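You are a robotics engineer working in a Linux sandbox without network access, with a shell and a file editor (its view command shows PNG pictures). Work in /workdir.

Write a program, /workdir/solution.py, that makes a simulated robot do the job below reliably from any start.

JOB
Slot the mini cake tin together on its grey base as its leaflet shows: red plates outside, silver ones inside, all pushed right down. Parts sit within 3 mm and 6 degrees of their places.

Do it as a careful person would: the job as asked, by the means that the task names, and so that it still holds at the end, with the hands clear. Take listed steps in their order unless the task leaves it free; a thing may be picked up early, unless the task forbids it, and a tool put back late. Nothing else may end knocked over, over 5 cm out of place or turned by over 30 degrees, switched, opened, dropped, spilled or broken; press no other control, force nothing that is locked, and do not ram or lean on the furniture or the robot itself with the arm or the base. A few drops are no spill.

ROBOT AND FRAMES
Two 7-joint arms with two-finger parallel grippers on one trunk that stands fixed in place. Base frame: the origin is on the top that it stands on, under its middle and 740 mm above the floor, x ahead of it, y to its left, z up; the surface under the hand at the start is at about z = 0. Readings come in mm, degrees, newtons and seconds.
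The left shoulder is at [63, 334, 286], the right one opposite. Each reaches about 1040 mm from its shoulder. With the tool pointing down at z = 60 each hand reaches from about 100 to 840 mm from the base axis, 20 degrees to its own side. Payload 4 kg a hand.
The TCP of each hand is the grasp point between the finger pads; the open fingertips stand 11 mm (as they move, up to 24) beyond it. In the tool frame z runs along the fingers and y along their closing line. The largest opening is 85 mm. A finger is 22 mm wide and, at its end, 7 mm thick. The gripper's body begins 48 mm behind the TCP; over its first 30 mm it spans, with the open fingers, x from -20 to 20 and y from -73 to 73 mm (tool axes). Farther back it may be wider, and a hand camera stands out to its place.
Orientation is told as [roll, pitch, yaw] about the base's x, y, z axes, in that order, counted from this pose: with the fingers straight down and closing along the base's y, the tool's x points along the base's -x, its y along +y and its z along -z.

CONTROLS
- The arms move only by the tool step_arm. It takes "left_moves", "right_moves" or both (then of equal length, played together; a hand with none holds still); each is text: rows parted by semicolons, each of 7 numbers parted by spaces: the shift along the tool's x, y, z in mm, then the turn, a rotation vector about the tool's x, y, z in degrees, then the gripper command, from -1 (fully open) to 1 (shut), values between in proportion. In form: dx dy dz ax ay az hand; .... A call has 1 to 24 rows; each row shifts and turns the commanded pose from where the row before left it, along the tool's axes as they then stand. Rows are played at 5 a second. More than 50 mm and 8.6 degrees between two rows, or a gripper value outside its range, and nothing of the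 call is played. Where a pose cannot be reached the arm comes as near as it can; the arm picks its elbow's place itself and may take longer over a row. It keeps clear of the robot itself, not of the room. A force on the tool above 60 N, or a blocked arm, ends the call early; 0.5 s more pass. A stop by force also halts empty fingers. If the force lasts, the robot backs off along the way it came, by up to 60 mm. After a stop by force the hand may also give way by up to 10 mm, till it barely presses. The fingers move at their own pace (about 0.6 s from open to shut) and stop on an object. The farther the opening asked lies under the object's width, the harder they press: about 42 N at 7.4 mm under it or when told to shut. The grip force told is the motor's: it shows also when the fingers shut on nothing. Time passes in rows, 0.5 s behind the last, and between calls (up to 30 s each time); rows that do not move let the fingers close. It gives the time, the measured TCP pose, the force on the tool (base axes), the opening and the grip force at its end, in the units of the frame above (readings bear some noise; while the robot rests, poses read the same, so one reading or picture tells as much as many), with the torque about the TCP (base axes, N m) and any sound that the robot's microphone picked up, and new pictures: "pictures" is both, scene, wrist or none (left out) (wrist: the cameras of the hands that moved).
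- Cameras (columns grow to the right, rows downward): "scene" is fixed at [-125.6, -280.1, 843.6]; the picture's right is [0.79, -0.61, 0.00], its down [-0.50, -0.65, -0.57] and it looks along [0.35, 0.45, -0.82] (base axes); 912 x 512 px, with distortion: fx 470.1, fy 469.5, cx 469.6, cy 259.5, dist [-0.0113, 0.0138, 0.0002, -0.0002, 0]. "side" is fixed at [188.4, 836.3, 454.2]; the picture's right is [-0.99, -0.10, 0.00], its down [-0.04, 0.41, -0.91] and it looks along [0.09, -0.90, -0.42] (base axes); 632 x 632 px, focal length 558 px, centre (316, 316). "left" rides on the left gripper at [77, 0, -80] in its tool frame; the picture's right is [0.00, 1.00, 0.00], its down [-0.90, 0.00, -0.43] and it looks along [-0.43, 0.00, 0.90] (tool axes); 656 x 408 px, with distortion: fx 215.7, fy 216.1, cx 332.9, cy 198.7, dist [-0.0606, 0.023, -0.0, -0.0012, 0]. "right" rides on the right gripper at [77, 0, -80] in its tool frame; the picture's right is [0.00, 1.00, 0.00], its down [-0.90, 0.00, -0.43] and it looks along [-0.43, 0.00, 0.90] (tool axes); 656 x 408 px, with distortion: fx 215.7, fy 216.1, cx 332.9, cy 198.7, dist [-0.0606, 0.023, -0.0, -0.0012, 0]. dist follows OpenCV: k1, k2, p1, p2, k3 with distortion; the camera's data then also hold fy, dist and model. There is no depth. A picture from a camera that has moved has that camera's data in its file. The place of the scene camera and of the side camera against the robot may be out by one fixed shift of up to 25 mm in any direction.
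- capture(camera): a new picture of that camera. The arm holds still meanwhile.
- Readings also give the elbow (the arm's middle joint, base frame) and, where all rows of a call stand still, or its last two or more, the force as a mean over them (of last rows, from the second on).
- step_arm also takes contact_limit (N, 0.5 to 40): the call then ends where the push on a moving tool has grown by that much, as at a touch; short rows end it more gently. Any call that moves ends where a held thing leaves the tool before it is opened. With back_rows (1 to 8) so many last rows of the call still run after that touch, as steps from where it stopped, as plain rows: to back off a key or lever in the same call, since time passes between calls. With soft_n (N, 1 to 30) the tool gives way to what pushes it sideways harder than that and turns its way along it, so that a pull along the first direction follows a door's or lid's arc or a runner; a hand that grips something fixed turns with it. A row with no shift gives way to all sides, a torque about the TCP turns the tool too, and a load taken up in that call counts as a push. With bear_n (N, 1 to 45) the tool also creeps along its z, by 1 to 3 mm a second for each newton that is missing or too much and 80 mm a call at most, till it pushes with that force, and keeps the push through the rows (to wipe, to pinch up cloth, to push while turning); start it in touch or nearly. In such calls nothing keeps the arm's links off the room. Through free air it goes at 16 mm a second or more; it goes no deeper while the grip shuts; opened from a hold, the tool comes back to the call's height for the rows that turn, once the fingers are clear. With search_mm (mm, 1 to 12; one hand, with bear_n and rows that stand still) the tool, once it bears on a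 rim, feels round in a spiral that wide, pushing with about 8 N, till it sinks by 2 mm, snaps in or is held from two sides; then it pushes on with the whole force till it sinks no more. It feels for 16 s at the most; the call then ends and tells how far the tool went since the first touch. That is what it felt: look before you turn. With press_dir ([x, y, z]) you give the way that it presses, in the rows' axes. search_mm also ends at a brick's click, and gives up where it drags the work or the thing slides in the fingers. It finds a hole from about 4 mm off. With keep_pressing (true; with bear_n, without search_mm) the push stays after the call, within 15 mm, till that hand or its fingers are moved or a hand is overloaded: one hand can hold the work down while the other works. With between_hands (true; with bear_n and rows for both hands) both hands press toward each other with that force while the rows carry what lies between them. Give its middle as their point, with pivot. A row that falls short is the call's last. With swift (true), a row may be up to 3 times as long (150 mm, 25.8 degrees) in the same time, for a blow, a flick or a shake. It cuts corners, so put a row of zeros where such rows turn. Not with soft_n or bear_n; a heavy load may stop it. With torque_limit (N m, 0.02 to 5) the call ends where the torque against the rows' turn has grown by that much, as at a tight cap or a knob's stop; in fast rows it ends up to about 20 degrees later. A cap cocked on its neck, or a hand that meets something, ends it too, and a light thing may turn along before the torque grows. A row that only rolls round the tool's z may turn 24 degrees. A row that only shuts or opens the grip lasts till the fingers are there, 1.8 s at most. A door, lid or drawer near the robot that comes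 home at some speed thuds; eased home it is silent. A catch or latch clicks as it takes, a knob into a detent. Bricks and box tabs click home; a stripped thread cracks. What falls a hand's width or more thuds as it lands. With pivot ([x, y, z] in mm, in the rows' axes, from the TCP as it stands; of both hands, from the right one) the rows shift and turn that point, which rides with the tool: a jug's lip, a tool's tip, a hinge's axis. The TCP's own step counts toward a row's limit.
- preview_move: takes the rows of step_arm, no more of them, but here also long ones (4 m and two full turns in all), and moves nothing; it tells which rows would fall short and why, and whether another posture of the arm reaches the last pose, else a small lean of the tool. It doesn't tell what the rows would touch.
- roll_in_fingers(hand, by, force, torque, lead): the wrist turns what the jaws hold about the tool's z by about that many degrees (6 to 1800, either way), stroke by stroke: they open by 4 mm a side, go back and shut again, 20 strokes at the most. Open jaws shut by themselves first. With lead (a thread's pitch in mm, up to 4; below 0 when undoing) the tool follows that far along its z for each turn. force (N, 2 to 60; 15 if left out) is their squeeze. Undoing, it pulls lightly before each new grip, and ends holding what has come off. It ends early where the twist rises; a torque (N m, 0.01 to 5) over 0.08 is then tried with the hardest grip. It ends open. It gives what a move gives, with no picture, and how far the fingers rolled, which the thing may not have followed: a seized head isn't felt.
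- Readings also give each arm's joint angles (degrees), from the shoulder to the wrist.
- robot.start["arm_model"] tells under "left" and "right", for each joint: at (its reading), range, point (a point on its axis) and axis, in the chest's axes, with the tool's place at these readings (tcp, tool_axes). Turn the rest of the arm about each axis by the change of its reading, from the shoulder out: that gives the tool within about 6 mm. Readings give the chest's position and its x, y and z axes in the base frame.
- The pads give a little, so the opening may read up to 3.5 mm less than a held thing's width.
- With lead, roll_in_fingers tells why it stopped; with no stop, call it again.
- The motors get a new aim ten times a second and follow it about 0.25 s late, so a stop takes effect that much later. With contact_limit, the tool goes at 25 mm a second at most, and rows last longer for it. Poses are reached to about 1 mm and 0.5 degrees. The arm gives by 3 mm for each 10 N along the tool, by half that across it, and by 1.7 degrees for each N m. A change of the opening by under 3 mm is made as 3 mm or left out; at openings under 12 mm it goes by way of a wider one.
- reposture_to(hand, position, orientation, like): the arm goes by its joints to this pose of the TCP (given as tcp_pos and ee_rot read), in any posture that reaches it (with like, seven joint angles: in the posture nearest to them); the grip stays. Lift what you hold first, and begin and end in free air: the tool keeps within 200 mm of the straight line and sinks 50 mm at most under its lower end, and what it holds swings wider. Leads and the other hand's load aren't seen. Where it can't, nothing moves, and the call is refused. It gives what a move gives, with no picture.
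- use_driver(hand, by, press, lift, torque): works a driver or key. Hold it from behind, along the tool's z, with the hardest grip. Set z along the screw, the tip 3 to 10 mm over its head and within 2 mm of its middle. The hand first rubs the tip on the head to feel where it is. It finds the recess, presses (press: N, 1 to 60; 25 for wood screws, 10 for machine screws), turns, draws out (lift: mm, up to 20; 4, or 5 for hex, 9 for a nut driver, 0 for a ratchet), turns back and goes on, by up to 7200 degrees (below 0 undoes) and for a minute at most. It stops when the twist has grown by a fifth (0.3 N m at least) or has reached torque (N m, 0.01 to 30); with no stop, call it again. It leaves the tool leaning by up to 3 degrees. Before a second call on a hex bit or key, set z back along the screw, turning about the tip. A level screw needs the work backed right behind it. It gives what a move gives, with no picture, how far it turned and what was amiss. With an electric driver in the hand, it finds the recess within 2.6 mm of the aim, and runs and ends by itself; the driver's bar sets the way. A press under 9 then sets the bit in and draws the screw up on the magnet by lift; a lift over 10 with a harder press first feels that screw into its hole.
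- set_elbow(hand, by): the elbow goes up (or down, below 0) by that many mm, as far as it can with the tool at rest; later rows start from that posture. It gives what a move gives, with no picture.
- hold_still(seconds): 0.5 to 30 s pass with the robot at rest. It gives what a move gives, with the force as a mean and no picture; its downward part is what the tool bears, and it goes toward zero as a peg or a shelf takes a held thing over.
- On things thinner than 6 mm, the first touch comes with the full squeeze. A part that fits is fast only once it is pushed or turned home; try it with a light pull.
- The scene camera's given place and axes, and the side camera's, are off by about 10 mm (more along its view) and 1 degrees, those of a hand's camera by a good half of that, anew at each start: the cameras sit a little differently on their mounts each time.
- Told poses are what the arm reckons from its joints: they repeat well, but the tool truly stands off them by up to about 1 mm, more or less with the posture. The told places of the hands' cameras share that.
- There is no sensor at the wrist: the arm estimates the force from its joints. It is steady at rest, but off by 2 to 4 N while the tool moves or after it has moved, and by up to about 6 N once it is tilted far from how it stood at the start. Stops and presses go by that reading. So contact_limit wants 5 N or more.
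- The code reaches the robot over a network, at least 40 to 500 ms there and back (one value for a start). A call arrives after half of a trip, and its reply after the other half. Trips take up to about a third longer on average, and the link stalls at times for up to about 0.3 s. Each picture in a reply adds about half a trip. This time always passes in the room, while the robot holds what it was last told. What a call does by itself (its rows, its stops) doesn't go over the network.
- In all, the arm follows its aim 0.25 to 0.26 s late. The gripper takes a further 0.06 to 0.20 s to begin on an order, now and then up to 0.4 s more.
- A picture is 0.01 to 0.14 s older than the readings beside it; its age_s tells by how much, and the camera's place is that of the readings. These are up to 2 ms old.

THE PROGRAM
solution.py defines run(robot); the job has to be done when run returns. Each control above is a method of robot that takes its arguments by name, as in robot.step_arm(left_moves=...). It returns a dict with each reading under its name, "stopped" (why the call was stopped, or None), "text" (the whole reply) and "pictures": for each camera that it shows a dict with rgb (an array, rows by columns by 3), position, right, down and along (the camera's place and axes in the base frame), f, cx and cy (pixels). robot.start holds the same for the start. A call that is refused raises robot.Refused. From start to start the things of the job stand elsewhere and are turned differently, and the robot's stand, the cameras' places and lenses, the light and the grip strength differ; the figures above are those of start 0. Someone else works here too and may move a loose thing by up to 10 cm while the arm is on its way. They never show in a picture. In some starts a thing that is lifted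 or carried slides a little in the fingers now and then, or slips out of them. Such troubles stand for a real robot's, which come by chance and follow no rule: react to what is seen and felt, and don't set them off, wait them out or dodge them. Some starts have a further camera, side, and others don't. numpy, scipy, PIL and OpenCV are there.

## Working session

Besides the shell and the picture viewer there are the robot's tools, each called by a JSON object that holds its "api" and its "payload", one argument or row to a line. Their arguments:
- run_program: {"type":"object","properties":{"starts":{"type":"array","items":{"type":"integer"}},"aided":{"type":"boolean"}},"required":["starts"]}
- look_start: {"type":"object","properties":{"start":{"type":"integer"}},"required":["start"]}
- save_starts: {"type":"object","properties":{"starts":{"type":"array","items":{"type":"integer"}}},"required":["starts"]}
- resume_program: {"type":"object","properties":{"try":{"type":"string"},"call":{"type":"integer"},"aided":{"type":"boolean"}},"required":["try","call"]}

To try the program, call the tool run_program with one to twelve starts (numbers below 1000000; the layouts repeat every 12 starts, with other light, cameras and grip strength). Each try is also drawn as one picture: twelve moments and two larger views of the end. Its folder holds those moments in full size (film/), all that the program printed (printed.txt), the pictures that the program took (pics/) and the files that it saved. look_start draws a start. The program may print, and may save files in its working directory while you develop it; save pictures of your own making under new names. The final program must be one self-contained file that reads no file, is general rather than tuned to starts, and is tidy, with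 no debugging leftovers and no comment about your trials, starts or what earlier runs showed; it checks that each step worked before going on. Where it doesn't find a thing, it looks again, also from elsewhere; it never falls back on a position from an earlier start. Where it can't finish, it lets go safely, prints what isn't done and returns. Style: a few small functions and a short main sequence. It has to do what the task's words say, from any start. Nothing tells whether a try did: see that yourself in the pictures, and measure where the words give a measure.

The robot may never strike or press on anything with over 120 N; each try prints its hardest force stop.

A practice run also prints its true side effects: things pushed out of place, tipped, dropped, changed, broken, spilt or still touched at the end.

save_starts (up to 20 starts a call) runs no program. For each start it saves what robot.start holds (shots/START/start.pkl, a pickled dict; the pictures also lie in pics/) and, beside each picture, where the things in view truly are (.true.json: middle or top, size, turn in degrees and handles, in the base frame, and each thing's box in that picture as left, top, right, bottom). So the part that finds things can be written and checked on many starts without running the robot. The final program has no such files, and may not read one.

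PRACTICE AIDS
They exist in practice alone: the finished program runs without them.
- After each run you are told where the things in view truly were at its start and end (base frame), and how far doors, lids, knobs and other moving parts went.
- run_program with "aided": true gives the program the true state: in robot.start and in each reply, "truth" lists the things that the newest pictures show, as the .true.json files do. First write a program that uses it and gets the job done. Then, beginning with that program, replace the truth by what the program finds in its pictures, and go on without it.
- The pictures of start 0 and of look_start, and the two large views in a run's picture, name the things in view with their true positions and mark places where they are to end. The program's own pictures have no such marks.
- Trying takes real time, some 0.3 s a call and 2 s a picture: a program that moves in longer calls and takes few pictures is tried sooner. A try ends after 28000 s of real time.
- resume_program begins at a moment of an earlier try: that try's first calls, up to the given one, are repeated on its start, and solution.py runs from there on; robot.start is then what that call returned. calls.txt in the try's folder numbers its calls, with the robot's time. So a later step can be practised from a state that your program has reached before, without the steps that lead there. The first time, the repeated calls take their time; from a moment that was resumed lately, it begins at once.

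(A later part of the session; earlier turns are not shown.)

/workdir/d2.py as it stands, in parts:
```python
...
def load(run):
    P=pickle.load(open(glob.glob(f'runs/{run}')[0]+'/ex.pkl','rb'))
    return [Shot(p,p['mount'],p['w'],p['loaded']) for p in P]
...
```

{"api": "run_program", "payload": {
  "starts": [204,205,206,207,208,209,210,211,212,213,214,215]
}}

```text
start 204: the program ran to its end; ended at 462 s after 236 calls; force stops 0; side effects: none; picture: runs/015_start204/film.png
truly, at the start (base frame, mm): cake tin base middle [293.0, 81.0, 13.0], turned -13.0 degrees; long tin side middle [258.0, 324.0, 32.0], turned 20.0 degrees; long tin divider middle [246.0, 356.0, 32.0], turned 20.0 degrees; long tin divider middle [281.0, 260.0, 32.0], turned 20.0 degrees; long tin side middle [269.0, 292.0, 32.0], turned 20.0 degrees; short tin side middle [267.0, -188.0, 32.0], turned -24.0 degrees; short tin divider middle [239.0, -250.0, 32.0], turned -24.0 degrees; short tin divider middle [281.0, -157.0, 32.0], turned -24.0 degrees; short tin divider middle [253.0, -219.0, 32.0], turned -24.0 degrees; short tin side middle [295.0, -126.0, 32.0], turned -24.0 degrees; mini cake tin leaflet middle [602.0, 195.0, 133.0], turned -94.0 degrees; long plate rack middle [263.0, 308.0, 12.0], turned 20.0 degrees; short plate rack middle [267.0, -188.0, 12.0], turned -24.0 degrees; pusher middle [320.0, -345.0, 42.0], turned -90.0 degrees; pusher middle [321.0, -416.0, 42.0], turned -90.0 degrees; pusher block middle [320.0, -380.0, 16.0], turned -90.0 degrees
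truly, at the end (base frame, mm): cake tin base middle [293.0, 81.0, 13.0], turned -13.0 degrees; long tin side middle [310.0, 154.0, 28.0], turned -13.0 degrees; long tin divider middle [299.0, 105.0, 28.0], turned -13.0 degrees; long tin divider middle [288.0, 56.0, 28.0], turned -13.0 degrees; long tin side middle [277.0, 7.0, 28.0], turned -13.0 degrees; short tin side middle [196.0, 103.0, 28.0], turned 77.0 degrees; short tin divider middle [293.0, 81.0, 28.0], turned 77.0 degrees; short tin divider middle [342.0, 70.0, 28.0], turned 77.0 degrees; short tin divider middle [244.0, 92.0, 28.0], turned 77.0 degrees; short tin side middle [390.0, 59.0, 28.0], turned 77.0 degrees; pusher middle [320.0, -345.0, 42.0], turned -90.0 degrees; pusher middle [321.0, -416.0, 42.0], turned -90.0 degrees; pusher block middle [320.0, -380.0, 16.0], turned -90.0 degrees; push pop tube middle [230.0, -335.0, 33.0], turned -90.0 degrees; push pop tube middle [230.0, -420.0, 33.0], turned -90.0 degrees; long plate rack middle [261.0, 315.0, 12.0], turned 20.0 degrees
The tin is together.
184s SLIPPED at [ 270.1  295.5  118.5 -159.8]
375s SLIPPED at [ 298.  -125.8  114.7 -204.3]
t=462 fakes=0 pics=49 ins=[-0.2 -0.7 -0.7 1.8 0.2 0.0 4.1 5.7 -0.9] press=[0.5 0.7 0.4 0.6 -0.5 0.5 0.6 0.4 0.4] grasp=[] w=1.9/0.0

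start 205: the program ran to its end; ended at 470 s after 224 calls; force stops 0; side effects: none; picture: runs/015_start205/film.png
truly, at the start (base frame, mm): cake tin base middle [290.0, 12.0, 13.0], turned -86.0 degrees; long tin side middle [290.0, 267.0, 32.0], turned -3.0 degrees; long tin divider middle [292.0, 301.0, 32.0], turned -3.0 degrees; long tin divider middle [286.0, 199.0, 32.0], turned -3.0 degrees; long tin side middle [288.0, 233.0, 32.0], turned -3.0 degrees; short tin side middle [236.0, -225.0, 32.0], turned -2.0 degrees; short tin divider middle [234.0, -293.0, 32.0], turned -2.0 degrees; short tin divider middle [238.0, -191.0, 32.0], turned -2.0 degrees; short tin divider middle [235.0, -259.0, 32.0], turned -2.0 degrees; short tin side middle [239.0, -157.0, 32.0], turned -2.0 degrees; mini cake tin leaflet middle [572.0, 101.0, 133.0], turned -96.0 degrees; pusher middle [320.0, -395.0, 42.0], turned -90.0 degrees; long plate rack middle [289.0, 250.0, 12.0], turned -3.0 degrees; short plate rack middle [236.0, -225.0, 12.0], turned -2.0 degrees; pusher middle [321.0, -466.0, 42.0], turned -90.0 degrees; pusher block middle [320.0, -430.0, 16.0], turned -90.0 degrees
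truly, at the end (base frame, mm): cake tin base middle [290.0, 12.0, 13.0], turned -86.0 degrees; long tin side middle [215.0, 7.0, 28.0], turned -86.0 degrees; long tin divider middle [265.0, 11.0, 28.0], turned -86.0 degrees; long tin divider middle [315.0, 15.0, 28.0], turned -86.0 degrees; long tin side middle [365.0, 18.0, 28.0], turned -86.0 degrees; short tin side middle [283.0, 112.0, 28.0], turned 4.0 degrees; short tin divider middle [286.0, 62.0, 28.0], turned 4.0 degrees; short tin divider middle [291.0, 12.0, 28.0], turned 4.0 degrees; short tin divider middle [294.0, -38.0, 28.0], turned 4.0 degrees; short tin side middle [297.0, -87.0, 28.0], turned 4.0 degrees; pusher middle [320.0, -395.0, 42.0], turned -90.0 degrees; pusher middle [321.0, -466.0, 42.0], turned -90.0 degrees; push pop tube middle [230.0, -385.0, 33.0], turned -90.0 degrees; pusher block middle [320.0, -430.0, 16.0], turned -90.0 degrees; push pop tube middle [230.0, -470.0, 33.0], turned -90.0 degrees; long plate rack middle [289.0, 250.0, 12.0], turned -3.0 degrees
The tin is together.
383s SLIPPED at [ 242.1 -158.   124.9 -182. ]
t=470 fakes=0 pics=46 ins=[0.1 10.6 0.2 0.1 -0.2 5.9 0.3 0.2 4.2] press=[0.0 0.0 0.0 -0.4 0.7 0.8 0.9 0.8 0.8] grasp=[] w=2.1/0.0

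start 206: the program ran to its end; ended at 543 s after 260 calls; force stops 0; side effects: none; picture: runs/015_start206/film.png
truly, at the start (base frame, mm): cake tin base middle [345.0, 74.0, 13.0], turned 75.0 degrees; long tin side middle [337.0, 326.0, 32.0], turned 0.0 degrees; long tin divider middle [337.0, 360.0, 32.0], turned 0.0 degrees; long tin divider middle [337.0, 258.0, 32.0], turned 0.0 degrees; long tin side middle [337.0, 292.0, 32.0], turned 0.0 degrees; short tin side middle [247.0, -193.0, 32.0], turned -5.0 degrees; short tin divider middle [241.0, -261.0, 32.0], turned -5.0 degrees; short tin divider middle [250.0, -159.0, 32.0], turned -5.0 degrees; short tin divider middle [244.0, -227.0, 32.0], turned -5.0 degrees; short tin side middle [253.0, -125.0, 32.0], turned -5.0 degrees; mini cake tin leaflet middle [602.0, 155.0, 133.0], turned -90.0 degrees; pusher middle [320.0, -345.0, 42.0], turned -90.0 degrees; short plate rack middle [247.0, -193.0, 12.0], turned -5.0 degrees; long plate rack middle [337.0, 309.0, 12.0], turned 0.0 degrees; pusher middle [321.0, -416.0, 42.0], turned -90.0 degrees; pusher block middle [320.0, -380.0, 16.0], turned -90.0 degrees
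truly, at the end (base frame, mm): cake tin base middle [345.0, 74.0, 13.0], turned 75.0 degrees; long tin side middle [273.0, 94.0, 28.0], turned -105.0 degrees; long tin divider middle [370.0, 69.0, 28.0], turned -105.0 degrees; long tin divider middle [321.0, 82.0, 28.0], turned -105.0 degrees; long tin side middle [418.0, 56.0, 28.0], turned -105.0 degrees; short tin side middle [372.0, 171.0, 28.0], turned -15.0 degrees; short tin divider middle [358.0, 123.0, 28.0], turned -15.0 degrees; short tin divider middle [345.0, 75.0, 28.0], turned -15.0 degrees; short tin divider middle [333.0, 26.0, 28.0], turned -15.0 degrees; short tin side middle [319.0, -21.0, 28.0], turned -15.0 degrees; pusher middle [320.0, -345.0, 42.0], turned -90.0 degrees; pusher middle [321.0, -416.0, 42.0], turned -90.0 degrees; pusher block middle [320.0, -380.0, 16.0], turned -90.0 degrees; push pop tube middle [230.0, -335.0, 33.0], turned -90.0 degrees; push pop tube middle [230.0, -420.0, 33.0], turned -90.0 degrees; long plate rack middle [337.0, 309.0, 12.0], turned 0.0 degrees
The tin is together.
166s SLIPPED at [ 341.4  258.4  124.7 -179.8]
346s SLIPPED at [ 244.4 -261.1  129.  -184.8]
402s SLIPPED at [ 246.9 -228.5  121.9 -185.1]
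488s SLIPPED at [ 257.  -127.9  117.7 -185.1]
t=543 fakes=0 pics=55 ins=[-0.1 6.6 0.0 7.6 -0.6 0.1 2.5 -0.5 -0.1] press=[0.7 0.6 0.7 0.4 0.2 0.3 0.2 0.4 0.3] grasp=[] w=1.9/0.0

start 207: the program ran to its end; ended at 486 s after 224 calls; force stops 0; side effects: none; picture: runs/015_start207/film.png
truly, at the start (base frame, mm): cake tin base middle [318.0, 40.0, 13.0], turned 177.0 degrees; long tin side middle [340.0, 271.0, 32.0], turned -4.0 degrees; long tin divider middle [343.0, 305.0, 32.0], turned -4.0 degrees; long tin divider middle [336.0, 203.0, 32.0], turned -4.0 degrees; long tin side middle [338.0, 237.0, 32.0], turned -4.0 degrees; short tin side middle [383.0, -189.0, 32.0], turned -8.0 degrees; short tin divider middle [373.0, -257.0, 32.0], turned -8.0 degrees; short tin divider middle [388.0, -156.0, 32.0], turned -8.0 degrees; short tin divider middle [378.0, -223.0, 32.0], turned -8.0 degrees; short tin side middle [393.0, -122.0, 32.0], turned -8.0 degrees; long plate rack middle [339.0, 254.0, 12.0], turned -4.0 degrees; short plate rack middle [383.0, -189.0, 12.0], turned -8.0 degrees; mini cake tin leaflet middle [608.0, 30.0, 133.0], turned -89.0 degrees; pusher middle [320.0, -345.0, 42.0], turned -90.0 degrees; pusher middle [321.0, -416.0, 42.0], turned -90.0 degrees; pusher block middle [320.0, -380.0, 16.0], turned -90.0 degrees
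truly, at the end (base frame, mm): cake tin base middle [318.0, 40.0, 13.0], turned 177.0 degrees; long tin side middle [322.0, 115.0, 28.0], turned -3.0 degrees; long tin divider middle [316.0, 16.0, 28.0], turned -3.0 degrees; long tin divider middle [319.0, 65.0, 28.0], turned -3.0 degrees; long tin side middle [313.0, -34.0, 28.0], turned -3.0 degrees; short tin side middle [417.0, 35.0, 28.0], turned 87.0 degrees; short tin divider middle [268.0, 43.0, 28.0], turned 87.0 degrees; short tin divider middle [318.0, 41.0, 28.0], turned 87.0 degrees; short tin divider middle [367.0, 38.0, 28.0], turned 87.0 degrees; short tin side middle [218.0, 47.0, 28.0], turned 87.0 degrees; pusher middle [320.0, -345.0, 42.0], turned -90.0 degrees; pusher middle [321.0, -416.0, 42.0], turned -90.0 degrees; pusher block middle [320.0, -380.0, 16.0], turned -90.0 degrees; push pop tube middle [230.0, -335.0, 33.0], turned -90.0 degrees; push pop tube middle [230.0, -420.0, 33.0], turned -90.0 degrees; long plate rack middle [339.0, 254.0, 12.0], turned -4.0 degrees
The tin is together.
233s SLIPPED at [ 342.8  271.7  136.5 -183.7]
t=486 fakes=0 pics=46 ins=[-0.4 0.0 4.1 0.1 -0.3 4.2 0.6 -0.4 0.1] press=[0.3 0.7 0.5 0.3 0.6 0.8 0.5 0.6 0.5] grasp=[] w=2.0/0.0

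start 208: the program ran to its end; ended at 394 s after 212 calls; force stops 0; side effects: none; picture: runs/015_start208/film.png
truly, at the start (base frame, mm): cake tin base middle [292.0, 91.0, 13.0], turned 154.0 degrees; long tin side middle [303.0, 375.0, 32.0], turned 4.0 degrees; long tin divider middle [301.0, 409.0, 32.0], turned 4.0 degrees; long tin divider middle [308.0, 307.0, 32.0], turned 4.0 degrees; long tin side middle [305.0, 341.0, 32.0], turned 4.0 degrees; short tin side middle [372.0, -152.0, 32.0], turned -6.0 degrees; short tin divider middle [365.0, -220.0, 32.0], turned -6.0 degrees; short tin divider middle [375.0, -118.0, 32.0], turned -6.0 degrees; short tin divider middle [369.0, -186.0, 32.0], turned -6.0 degrees; short tin side middle [378.0, -85.0, 32.0], turned -6.0 degrees; short plate rack middle [372.0, -152.0, 12.0], turned -6.0 degrees; mini cake tin leaflet middle [602.0, 64.0, 133.0], turned -91.0 degrees; pusher middle [320.0, -345.0, 42.0], turned -90.0 degrees; long plate rack middle [304.0, 358.0, 12.0], turned 4.0 degrees; pusher middle [321.0, -416.0, 42.0], turned -90.0 degrees; pusher block middle [320.0, -380.0, 16.0], turned -90.0 degrees
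truly, at the end (base frame, mm): cake tin base middle [292.0, 91.0, 13.0], turned 154.0 degrees; long tin side middle [326.0, 158.0, 28.0], turned -26.0 degrees; long tin divider middle [304.0, 113.0, 28.0], turned -26.0 degrees; long tin divider middle [282.0, 69.0, 28.0], turned -26.0 degrees; long tin side middle [260.0, 24.0, 28.0], turned -26.0 degrees; short tin side middle [204.0, 135.0, 28.0], turned 64.0 degrees; short tin divider middle [292.0, 91.0, 28.0], turned 64.0 degrees; short tin divider middle [248.0, 112.0, 28.0], turned 64.0 degrees; short tin divider middle [337.0, 69.0, 28.0], turned 64.0 degrees; short tin side middle [383.0, 47.0, 28.0], turned 64.0 degrees; pusher middle [320.0, -345.0, 42.0], turned -90.0 degrees; pusher middle [321.0, -416.0, 42.0], turned -90.0 degrees; pusher block middle [320.0, -380.0, 16.0], turned -90.0 degrees; push pop tube middle [230.0, -335.0, 33.0], turned -90.0 degrees; long plate rack middle [304.0, 360.0, 12.0], turned 4.0 degrees; push pop tube middle [230.0, -420.0, 33.0], turned -90.0 degrees
The tin is together.
t=394 fakes=0 pics=43 ins=[0.5 -0.4 -0.2 0.1 0.5 0.0 0.7 0.7 0.3] press=[1.0 0.8 -0.9 0.7 0.9 0.7 0.6 0.7 0.7] grasp=[] w=2.2/0.0

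start 209: the program ran to its end; ended at 444 s after 212 calls; force stops 0; side effects: none; picture: runs/015_start209/film.png
truly, at the start (base frame, mm): cake tin base middle [252.0, 24.0, 13.0], turned -76.0 degrees; long tin side middle [253.0, 322.0, 32.0], turned 4.0 degrees; long tin divider middle [251.0, 356.0, 32.0], turned 4.0 degrees; long tin divider middle [257.0, 254.0, 32.0], turned 4.0 degrees; long tin side middle [255.0, 288.0, 32.0], turned 4.0 degrees; short tin side middle [316.0, -233.0, 32.0], turned 9.0 degrees; short tin divider middle [327.0, -300.0, 32.0], turned 9.0 degrees; short tin divider middle [311.0, -199.0, 32.0], turned 9.0 degrees; short tin divider middle [322.0, -266.0, 32.0], turned 9.0 degrees; short tin side middle [305.0, -166.0, 32.0], turned 9.0 degrees; mini cake tin leaflet middle [515.0, 54.0, 133.0], turned -88.0 degrees; short plate rack middle [316.0, -233.0, 12.0], turned 9.0 degrees; long plate rack middle [254.0, 305.0, 12.0], turned 4.0 degrees; pusher middle [270.0, -395.0, 42.0], turned -90.0 degrees; pusher middle [271.0, -466.0, 42.0], turned -90.0 degrees; pusher block middle [270.0, -430.0, 16.0], turned -90.0 degrees
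truly, at the end (base frame, mm): cake tin base middle [252.0, 24.0, 13.0], turned -76.0 degrees; long tin side middle [325.0, 43.0, 28.0], turned -76.0 degrees; long tin divider middle [276.0, 31.0, 28.0], turned -77.0 degrees; long tin divider middle [228.0, 19.0, 28.0], turned -77.0 degrees; long tin side middle [179.0, 7.0, 28.0], turned -77.0 degrees; short tin side middle [229.0, 122.0, 28.0], turned 14.0 degrees; short tin divider middle [264.0, -24.0, 28.0], turned 14.0 degrees; short tin divider middle [252.0, 25.0, 28.0], turned 14.0 degrees; short tin divider middle [240.0, 73.0, 28.0], turned 14.0 degrees; short tin side middle [275.0, -72.0, 28.0], turned 14.0 degrees; pusher middle [270.0, -395.0, 42.0], turned -90.0 degrees; pusher middle [271.0, -466.0, 42.0], turned -90.0 degrees; pusher block middle [270.0, -430.0, 16.0], turned -90.0 degrees; long plate rack middle [253.0, 312.0, 12.0], turned 4.0 degrees; push pop tube middle [180.0, -385.0, 33.0], turned -90.0 degrees; short plate rack middle [316.0, -233.0, 12.0], turned 9.0 degrees
The tin is together.
t=444 fakes=0 pics=43 ins=[-0.5 3.9 -0.6 6.2 -0.7 -0.9 -0.9 0.6 2.4] press=[0.5 0.5 0.5 0.4 0.8 0.5 0.6 0.7 0.6] grasp=[] w=2.0/0.0

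start 210: the program ran to its end; ended at 449 s after 212 calls; force stops 0; side effects: none; picture: runs/015_start210/film.png
truly, at the start (base frame, mm): cake tin base middle [302.0, 70.0, 13.0], turned -173.0 degrees; long tin side middle [347.0, 329.0, 32.0], turned -13.0 degrees; long tin divider middle [354.0, 362.0, 32.0], turned -13.0 degrees; long tin divider middle [331.0, 263.0, 32.0], turned -13.0 degrees; long tin side middle [339.0, 296.0, 32.0], turned -13.0 degrees; short tin side middle [381.0, -188.0, 32.0], turned -39.0 degrees; short tin divider middle [339.0, -241.0, 32.0], turned -39.0 degrees; short tin divider middle [403.0, -161.0, 32.0], turned -39.0 degrees; short tin divider middle [360.0, -214.0, 32.0], turned -39.0 degrees; short tin side middle [424.0, -135.0, 32.0], turned -39.0 degrees; long plate rack middle [343.0, 313.0, 12.0], turned -13.0 degrees; mini cake tin leaflet middle [610.0, 97.0, 133.0], turned -89.0 degrees; short plate rack middle [381.0, -188.0, 12.0], turned -39.0 degrees; pusher middle [320.0, -345.0, 42.0], turned -90.0 degrees; push pop tube middle [230.0, -335.0, 33.0], turned -90.0 degrees; pusher middle [321.0, -416.0, 42.0], turned -90.0 degrees
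truly, at the end (base frame, mm): cake tin base middle [302.0, 70.0, 13.0], turned -173.0 degrees; long tin side middle [292.0, 145.0, 28.0], turned 7.0 degrees; long tin divider middle [304.0, 46.0, 28.0], turned 7.0 degrees; long tin divider middle [298.0, 95.0, 28.0], turned 7.0 degrees; long tin side middle [310.0, -4.0, 28.0], turned 7.0 degrees; short tin side middle [202.0, 59.0, 28.0], turned 97.0 degrees; short tin divider middle [301.0, 70.0, 28.0], turned 97.0 degrees; short tin divider middle [252.0, 65.0, 28.0], turned 97.0 degrees; short tin divider middle [351.0, 77.0, 28.0], turned 97.0 degrees; short tin side middle [400.0, 83.0, 28.0], turned 97.0 degrees; pusher middle [320.0, -345.0, 42.0], turned -90.0 degrees; pusher middle [321.0, -416.0, 42.0], turned -90.0 degrees; pusher block middle [320.0, -380.0, 16.0], turned -90.0 degrees; push pop tube middle [230.0, -335.0, 33.0], turned -90.0 degrees; push pop tube middle [230.0, -420.0, 33.0], turned -90.0 degrees; long plate rack middle [342.0, 311.0, 12.0], turned -13.0 degrees
The tin is together.
t=449 fakes=0 pics=43 ins=[0.6 0.0 0.3 0.1 0.0 0.0 -0.3 0.0 0.0] press=[0.5 0.7 0.7 0.7 0.9 0.8 0.5 0.8 0.7] grasp=[] w=1.9/0.0

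start 211: the program ran to its end; ended at 458 s after 212 calls; force stops 0; side effects: none; picture: runs/015_start211/film.png
truly, at the start (base frame, mm): cake tin base middle [276.0, 76.0, 13.0], turned 27.0 degrees; long tin side middle [278.0, 376.0, 32.0], turned -2.0 degrees; long tin divider middle [279.0, 410.0, 32.0], turned -2.0 degrees; long tin divider middle [275.0, 308.0, 32.0], turned -2.0 degrees; long tin side middle [277.0, 342.0, 32.0], turned -2.0 degrees; short tin side middle [276.0, -179.0, 32.0], turned 15.0 degrees; short tin divider middle [293.0, -245.0, 32.0], turned 15.0 degrees; short tin divider middle [267.0, -147.0, 32.0], turned 15.0 degrees; short tin divider middle [284.0, -212.0, 32.0], turned 15.0 degrees; short tin side middle [258.0, -114.0, 32.0], turned 15.0 degrees; mini cake tin leaflet middle [590.0, 86.0, 133.0], turned -91.0 degrees; long plate rack middle [277.0, 359.0, 12.0], turned -2.0 degrees; short plate rack middle [276.0, -179.0, 12.0], turned 15.0 degrees; pusher middle [320.0, -345.0, 42.0], turned -90.0 degrees; push pop tube middle [230.0, -335.0, 33.0], turned -90.0 degrees; pusher block middle [320.0, -380.0, 16.0], turned -90.0 degrees
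truly, at the end (base frame, mm): cake tin base middle [276.0, 77.0, 13.0], turned 27.0 degrees; long tin side middle [242.0, 144.0, 28.0], turned 27.0 degrees; long tin divider middle [265.0, 99.0, 28.0], turned 27.0 degrees; long tin divider middle [288.0, 55.0, 28.0], turned 27.0 degrees; long tin side middle [311.0, 10.0, 28.0], turned 27.0 degrees; short tin side middle [187.0, 32.0, 28.0], turned 117.0 degrees; short tin divider middle [321.0, 100.0, 28.0], turned 117.0 degrees; short tin divider middle [276.0, 77.0, 28.0], turned 117.0 degrees; short tin divider middle [232.0, 54.0, 28.0], turned 117.0 degrees; short tin side middle [366.0, 123.0, 28.0], turned 117.0 degrees; pusher middle [320.0, -345.0, 42.0], turned -90.0 degrees; pusher middle [321.0, -416.0, 42.0], turned -90.0 degrees; pusher block middle [320.0, -380.0, 16.0], turned -90.0 degrees; push pop tube middle [230.0, -335.0, 33.0], turned -90.0 degrees; push pop tube middle [230.0, -420.0, 33.0], turned -90.0 degrees; long plate rack middle [277.0, 360.0, 12.0], turned -2.0 degrees
The tin is together.
t=458 fakes=0 pics=43 ins=[0.2 0.4 0.2 0.3 0.0 0.3 0.2 6.4 0.0] press=[0.5 0.6 0.6 0.8 0.7 0.9 0.1 1.0 0.9] grasp=[] w=1.9/0.0

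start 212: the program ran to its end; ended at 417 s after 212 calls; force stops 0; side effects: none; picture: runs/015_start212/film.png
truly, at the start (base frame, mm): cake tin base middle [317.0, 65.0, 13.0], turned -84.0 degrees; long tin side middle [292.0, 353.0, 32.0], turned 0.0 degrees; long tin divider middle [292.0, 387.0, 32.0], turned 0.0 degrees; long tin divider middle [293.0, 285.0, 32.0], turned 0.0 degrees; long tin side middle [293.0, 319.0, 32.0], turned 0.0 degrees; short tin side middle [379.0, -206.0, 32.0], turned 15.0 degrees; short tin divider middle [397.0, -271.0, 32.0], turned 15.0 degrees; short tin divider middle [370.0, -173.0, 32.0], turned 15.0 degrees; short tin divider middle [388.0, -238.0, 32.0], turned 15.0 degrees; short tin side middle [361.0, -140.0, 32.0], turned 15.0 degrees; short plate rack middle [379.0, -206.0, 12.0], turned 15.0 degrees; mini cake tin leaflet middle [563.0, 157.0, 133.0], turned -89.0 degrees; pusher middle [320.0, -345.0, 42.0], turned -90.0 degrees; long plate rack middle [293.0, 336.0, 12.0], turned 0.0 degrees; pusher middle [321.0, -416.0, 42.0], turned -90.0 degrees; pusher block middle [320.0, -380.0, 16.0], turned -90.0 degrees
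truly, at the end (base frame, mm): cake tin base middle [317.0, 65.0, 13.0], turned -84.0 degrees; long tin side middle [392.0, 73.0, 28.0], turned -84.0 degrees; long tin divider middle [342.0, 68.0, 28.0], turned -84.0 degrees; long tin divider middle [292.0, 63.0, 28.0], turned -84.0 degrees; long tin side middle [242.0, 58.0, 28.0], turned -84.0 degrees; short tin side middle [307.0, 165.0, 28.0], turned 6.0 degrees; short tin divider middle [322.0, 16.0, 28.0], turned 6.0 degrees; short tin divider middle [317.0, 65.0, 28.0], turned 6.0 degrees; short tin divider middle [312.0, 115.0, 28.0], turned 6.0 degrees; short tin side middle [327.0, -34.0, 28.0], turned 6.0 degrees; pusher middle [320.0, -345.0, 42.0], turned -90.0 degrees; pusher middle [321.0, -416.0, 42.0], turned -90.0 degrees; pusher block middle [320.0, -380.0, 16.0], turned -90.0 degrees; push pop tube middle [230.0, -335.0, 33.0], turned -90.0 degrees; push pop tube middle [230.0, -420.0, 33.0], turned -90.0 degrees; long plate rack middle [292.0, 336.0, 12.0], turned 0.0 degrees
The tin is together.
t=416 fakes=0 pics=43 ins=[-0.2 0.1 -0.4 -0.3 0.2 -0.3 -0.1 -0.1 0.0] press=[0.7 0.3 0.5 0.6 0.4 0.5 0.5 0.5 0.4] grasp=[] w=2.0/0.0

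start 213: the program ran to its end; ended at 482 s after 224 calls; force stops 0; side effects: none; picture: runs/015_start213/film.png
truly, at the start (base frame, mm): cake tin base middle [303.0, 55.0, 13.0], turned -90.0 degrees; long tin side middle [329.0, 308.0, 32.0], turned -22.0 degrees; long tin divider middle [341.0, 339.0, 32.0], turned -22.0 degrees; long tin divider middle [303.0, 244.0, 32.0], turned -22.0 degrees; long tin side middle [316.0, 276.0, 32.0], turned -22.0 degrees; short tin side middle [226.0, -200.0, 32.0], turned 17.0 degrees; short tin divider middle [246.0, -265.0, 32.0], turned 17.0 degrees; short tin divider middle [215.0, -168.0, 32.0], turned 17.0 degrees; short tin divider middle [236.0, -233.0, 32.0], turned 17.0 degrees; short tin side middle [205.0, -135.0, 32.0], turned 17.0 degrees; mini cake tin leaflet middle [567.0, 40.0, 133.0], turned -90.0 degrees; long plate rack middle [322.0, 292.0, 12.0], turned -22.0 degrees; pusher middle [270.0, -395.0, 42.0], turned -90.0 degrees; short plate rack middle [226.0, -200.0, 12.0], turned 17.0 degrees; pusher middle [271.0, -466.0, 42.0], turned -90.0 degrees; pusher block middle [270.0, -430.0, 16.0], turned -90.0 degrees
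truly, at the end (base frame, mm): cake tin base middle [303.0, 55.0, 13.0], turned -90.0 degrees; long tin side middle [377.0, 56.0, 28.0], turned -90.0 degrees; long tin divider middle [277.0, 56.0, 28.0], turned -90.0 degrees; long tin divider middle [327.0, 56.0, 28.0], turned -90.0 degrees; long tin side middle [227.0, 55.0, 28.0], turned -90.0 degrees; short tin side middle [302.0, 155.0, 28.0], turned 0.0 degrees; short tin divider middle [303.0, 56.0, 28.0], turned 0.0 degrees; short tin divider middle [302.0, 105.0, 28.0], turned 0.0 degrees; short tin divider middle [303.0, 5.0, 28.0], turned 0.0 degrees; short tin side middle [303.0, -44.0, 28.0], turned 0.0 degrees; pusher middle [270.0, -395.0, 42.0], turned -90.0 degrees; pusher middle [271.0, -466.0, 42.0], turned -90.0 degrees; pusher block middle [270.0, -430.0, 16.0], turned -90.0 degrees; long plate rack middle [320.0, 285.0, 12.0], turned -22.0 degrees; push pop tube middle [180.0, -385.0, 33.0], turned -90.0 degrees; push pop tube middle [180.0, -470.0, 33.0], turned -90.0 degrees
The tin is together.
172s SLIPPED at [ 304.5  241.   125.5 -201.6]
t=482 fakes=0 pics=46 ins=[-0.3 -0.1 0.2 0.7 0.5 -0.3 -0.4 0.1 -0.1] press=[0.5 0.4 0.5 0.7 0.2 0.4 0.1 0.4 -0.1] grasp=[] w=2.1/0.0

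start 214: the program ran to its end; ended at 226 s after 103 calls; force stops 0; side effects: none; picture: runs/015_start214/film.png
truly, at the start (base frame, mm): cake tin base middle [295.0, 15.0, 13.0], turned -83.0 degrees; long tin side middle [234.0, 278.0, 32.0], turned -16.0 degrees; long tin divider middle [243.0, 311.0, 32.0], turned -16.0 degrees; long tin divider middle [215.0, 213.0, 32.0], turned -16.0 degrees; long tin side middle [225.0, 245.0, 32.0], turned -16.0 degrees; short tin side middle [345.0, -253.0, 32.0], turned -12.0 degrees; short tin divider middle [331.0, -319.0, 32.0], turned -12.0 degrees; short tin divider middle [352.0, -219.0, 32.0], turned -12.0 degrees; short tin divider middle [338.0, -286.0, 32.0], turned -12.0 degrees; short tin side middle [359.0, -186.0, 32.0], turned -12.0 degrees; mini cake tin leaflet middle [560.0, 64.0, 133.0], turned -88.0 degrees; short plate rack middle [345.0, -253.0, 12.0], turned -12.0 degrees; pusher middle [270.0, -395.0, 42.0], turned -90.0 degrees; pusher middle [271.0, -466.0, 42.0], turned -90.0 degrees; pusher block middle [270.0, -430.0, 16.0], turned -90.0 degrees; push pop leaflet middle [519.0, -630.0, 133.0], turned -90.0 degrees
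truly, at the end (base frame, mm): cake tin base middle [295.0, 15.0, 13.0], turned -83.0 degrees; long tin side middle [234.0, 278.0, 32.0], turned -16.0 degrees; long tin divider middle [271.0, 13.0, 28.0], turned -83.0 degrees; long tin divider middle [320.0, 19.0, 28.0], turned -83.0 degrees; long tin side middle [198.0, 134.0, 33.0], turned -41.0 degrees; short tin side middle [345.0, -253.0, 32.0], turned -12.0 degrees; short tin divider middle [331.0, -319.0, 32.0], turned -12.0 degrees; short tin divider middle [352.0, -219.0, 32.0], turned -12.0 degrees; short tin divider middle [338.0, -286.0, 32.0], turned -12.0 degrees; short tin side middle [359.0, -186.0, 32.0], turned -12.0 degrees; pusher middle [270.0, -395.0, 42.0], turned -90.0 degrees; pusher middle [271.0, -466.0, 42.0], turned -90.0 degrees; pusher block middle [270.0, -430.0, 16.0], turned -90.0 degrees; push pop tube middle [180.0, -385.0, 33.0], turned -90.0 degrees; short plate rack middle [345.0, -253.0, 12.0], turned -12.0 degrees; long plate rack middle [229.0, 262.0, 12.0], turned -16.0 degrees
Stopped: 1 plates are seen in the rack of long plates instead of 2.
Not done: long red plate at -75 mm, long red plate at 75 mm, short silver plate at 0 mm, short silver plate at -50 mm, short silver plate at 50 mm, short red plate at -100 mm, short red plate at 100 mm
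200s SLIPPED at [ 223.7   70.5  137.1 -244. ]
t=225 fakes=0 pics=26 ins=[3.4 -0.2] press=[0.6 0.8] grasp=[] w=2.1/0.0

start 215: the program ran to its end; ended at 485 s after 212 calls; force stops 0; side effects: none; picture: runs/015_start215/film.png
truly, at the start (base frame, mm): cake tin base middle [238.0, 25.0, 13.0], turned -83.0 degrees; long tin side middle [265.0, 297.0, 32.0], turned -21.0 degrees; long tin divider middle [278.0, 329.0, 32.0], turned -21.0 degrees; long tin divider middle [241.0, 234.0, 32.0], turned -21.0 degrees; long tin side middle [253.0, 265.0, 32.0], turned -21.0 degrees; short tin side middle [291.0, -230.0, 32.0], turned -14.0 degrees; short tin divider middle [274.0, -296.0, 32.0], turned -14.0 degrees; short tin divider middle [299.0, -197.0, 32.0], turned -14.0 degrees; short tin divider middle [282.0, -263.0, 32.0], turned -14.0 degrees; short tin side middle [307.0, -164.0, 32.0], turned -14.0 degrees; mini cake tin leaflet middle [516.0, -35.0, 133.0], turned -90.0 degrees; short plate rack middle [291.0, -230.0, 12.0], turned -14.0 degrees; long plate rack middle [259.0, 281.0, 12.0], turned -21.0 degrees; pusher middle [270.0, -395.0, 42.0], turned -90.0 degrees; pusher middle [271.0, -466.0, 42.0], turned -90.0 degrees; pusher block middle [270.0, -430.0, 16.0], turned -90.0 degrees
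truly, at the end (base frame, mm): cake tin base middle [238.0, 25.0, 13.0], turned -83.0 degrees; long tin side middle [313.0, 35.0, 28.0], turned -83.0 degrees; long tin divider middle [263.0, 29.0, 28.0], turned -83.0 degrees; long tin divider middle [214.0, 23.0, 28.0], turned -83.0 degrees; long tin side middle [164.0, 16.0, 28.0], turned -83.0 degrees; short tin side middle [251.0, -74.0, 28.0], turned 7.0 degrees; short tin divider middle [238.0, 26.0, 28.0], turned 7.0 degrees; short tin divider middle [245.0, -23.0, 28.0], turned 7.0 degrees; short tin divider middle [233.0, 76.0, 28.0], turned 7.0 degrees; short tin side middle [227.0, 125.0, 28.0], turned 7.0 degrees; pusher middle [270.0, -395.0, 42.0], turned -90.0 degrees; pusher middle [271.0, -466.0, 42.0], turned -90.0 degrees; pusher block middle [270.0, -430.0, 16.0], turned -90.0 degrees; push pop tube middle [180.0, -385.0, 33.0], turned -90.0 degrees; long plate rack middle [261.0, 286.0, 12.0], turned -21.0 degrees; push pop tube middle [180.0, -470.0, 33.0], turned -90.0 degrees
The tin is together.
t=485 fakes=0 pics=43 ins=[-0.2 0.0 0.1 0.4 0.3 -0.3 0.7 0.7 0.6] press=[0.4 0.5 0.4 0.5 0.7 0.8 0.8 0.4 0.7] grasp=[] w=1.9/0.0
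```

```bash
cd /workdir; tail -42 runs/015_start214/log.txt | cut -c1-150 | head -24; grep -n "" runs/015_start214/calls.txt | sed -n 82,96p | cut -c1-260; ls runs/015_start214 runs/015_start214/film; ls runs/015_start214/pics | tail -8
```

```text
 186.7   plate -51 None None
 186.7   pshare 0.61
 186.7   plate -17 [ 0.1 -0.   0.1] 0.26
 186.7   pshare 0.59
 186.7   plate 17 [ 0.7  0.1 -0.1] 0.23
 186.7   pshare 0.02
 186.7   plate 51 None None
 190.1 search 21 1 rack of long plates share 0.60 ev 352 gap 0.8 [230.4 261.2] -16.3 
 194.9 touch False dz 0.4 F [1.4, 0.8, 3.7] dxy [0.  0.2]
 196.2 grip True 2.1 30.3
 200.3   >> ['stopped in row 7 (left hand): the held thing left the tool; the commanded pose is now the measured one']
 200.3 !! SLIPPED at [ 223.7   70.5  137.1 -244. ]
 205.0 search 22 1 base share 0.53 ev 207 gap 0.3 [295.8  14.5] -83.1 
 205.0   pshare 0.20
 205.0   plate long red plate at -75 mm None None
 208.9 search 23 1 rack of long plates share 0.65 ev 303 gap 0.4 [230.6 261.5] -16.3 
 208.9   pshare 0.01
 208.9   plate -51 None None
 208.9   pshare 0.04
 208.9   plate -17 None None
 208.9   pshare 0.58
 208.9   plate 17 [0.3 0.1 0.2] 0.25
 208.9   pshare 0.02
 208.9   plate 51 None None
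82:82 194.9 s step_arm
83:83 196.2 s step_arm
84:84 198.3 s step_arm
85:85 200.3 s step_arm
86:86 201.4 s step_arm
87:87 202.5 s step_arm
88:88 205.0 s reposture_to
89:89 205.2 s capture
90:90 208.9 s reposture_to
91:91 209.2 s capture
92:92 211.2 s reposture_to
93:93 211.5 s capture
94:94 213.9 s reposture_to
95:95 214.1 s capture
96:96 215.9 s step_arm
runs/015_start214:
calls.txt
ex.pkl
film
film.png
log.txt
pics
printed.txt
q.pkl
solution.py

runs/015_start214/film:
00_0s.png
01_25s.png
02_50s.png
03_65s.png
04_80s.png
05_94s.png
06_123s.png
07_138s.png
08_155s.png
09_176s.png
10_209s.png
11_226s.png
111_left.json
111_left.png
114_left.json
114_left.png
116_left.json
116_left.png
118_left.json
118_left.png
```

View /workdir/runs/015_start214/film.png

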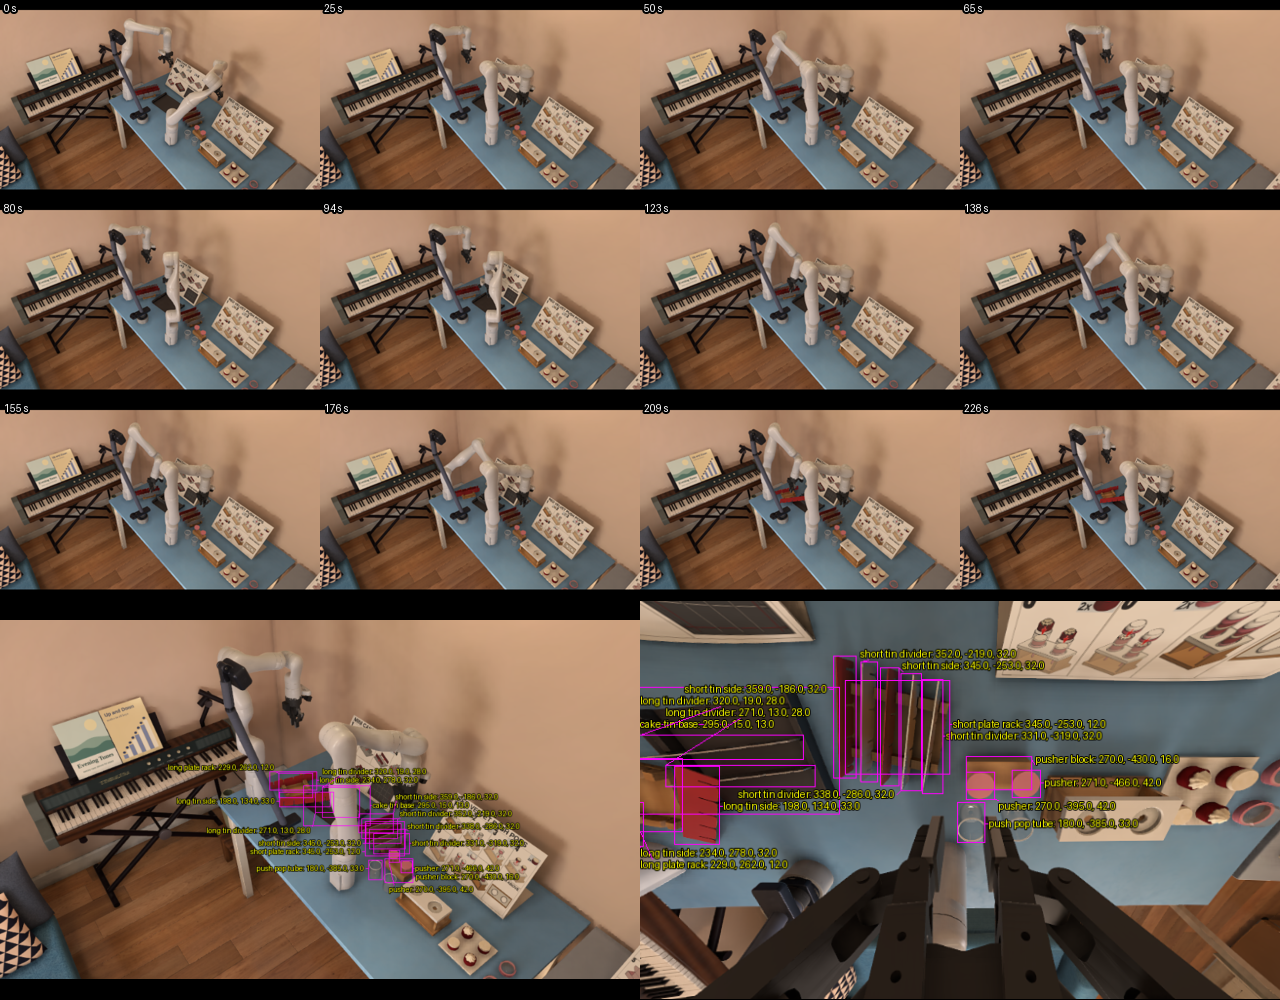

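```bash
cd /workdir && python3 - <<'E'
import pickle,cv2,numpy as np
p=pickle.load(open('runs/015_start214/ex.pkl','rb'))
ims=[p[i]['rgb'][:,:,::-1] for i in (22,23,24,25)]
cv2.imwrite('tmp.png',np.vstack([np.hstack(ims[:2]),np.hstack(ims[2:])]))
E
for d in runs/015_start20[4-7] runs/015_start213; do grep -B2 SLIPPED $d/log.txt | grep -v '^--' | cut -c1-110; done
```

```text
 182.4 grip True 1.9 13.8
 183.8   >> ['stopped in row 5 (left hand): the held thing left the tool; the commanded pose is now the measur
 183.8 !! SLIPPED at [ 270.1  295.5  118.5 -159.8]
 373.8 grip True 1.9 14.3
 375.2   >> ['stopped in row 5 (right hand): the held thing left the tool; the commanded pose is now the measu
 375.2 !! SLIPPED at [ 298.  -125.8  114.7 -204.3]
 381.3 grip True 2.1 33.3
 382.9   >> ['stopped in row 6 (right hand): the held thing left the tool; the commanded pose is now the measu
 382.9 !! SLIPPED at [ 242.1 -158.   124.9 -182. ]
 164.6 grip True 1.9 24.0
 166.3   >> ['stopped in row 6 (left hand): the held thing left the tool; the commanded pose is now the measur
 166.3 !! SLIPPED at [ 341.4  258.4  124.7 -179.8]
 344.8 grip True 1.9 22.8
 346.5   >> ['stopped in row 6 (right hand): the held thing left the tool; the commanded pose is now the measu
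 346.5 !! SLIPPED at [ 244.4 -261.1  129.  -184.8]
 400.8 grip True 1.9 22.9
 402.4   >> ['stopped in row 5 (right hand): the held thing left the tool; the commanded pose is now the measu
 402.4 !! SLIPPED at [ 246.9 -228.5  121.9 -185.1]
 486.0 grip True 1.9 22.6
 487.7   >> ['stopped in row 5 (right hand): the held thing left the tool; the commanded pose is now the measu
 487.7 !! SLIPPED at [ 257.  -127.9  117.7 -185.1]
 231.3 grip True 2.0 37.0
 233.2   >> ['stopped in row 6 (left hand): the held thing left the tool; the commanded pose is now the measur
 233.2 !! SLIPPED at [ 342.8  271.7  136.5 -183.7]
 170.7 grip True 2.1 30.1
 172.4   >> ['stopped in row 6 (left hand): the held thing left the tool; the commanded pose is now the measur
 172.4 !! SLIPPED at [ 304.5  241.   125.5 -201.6]
```

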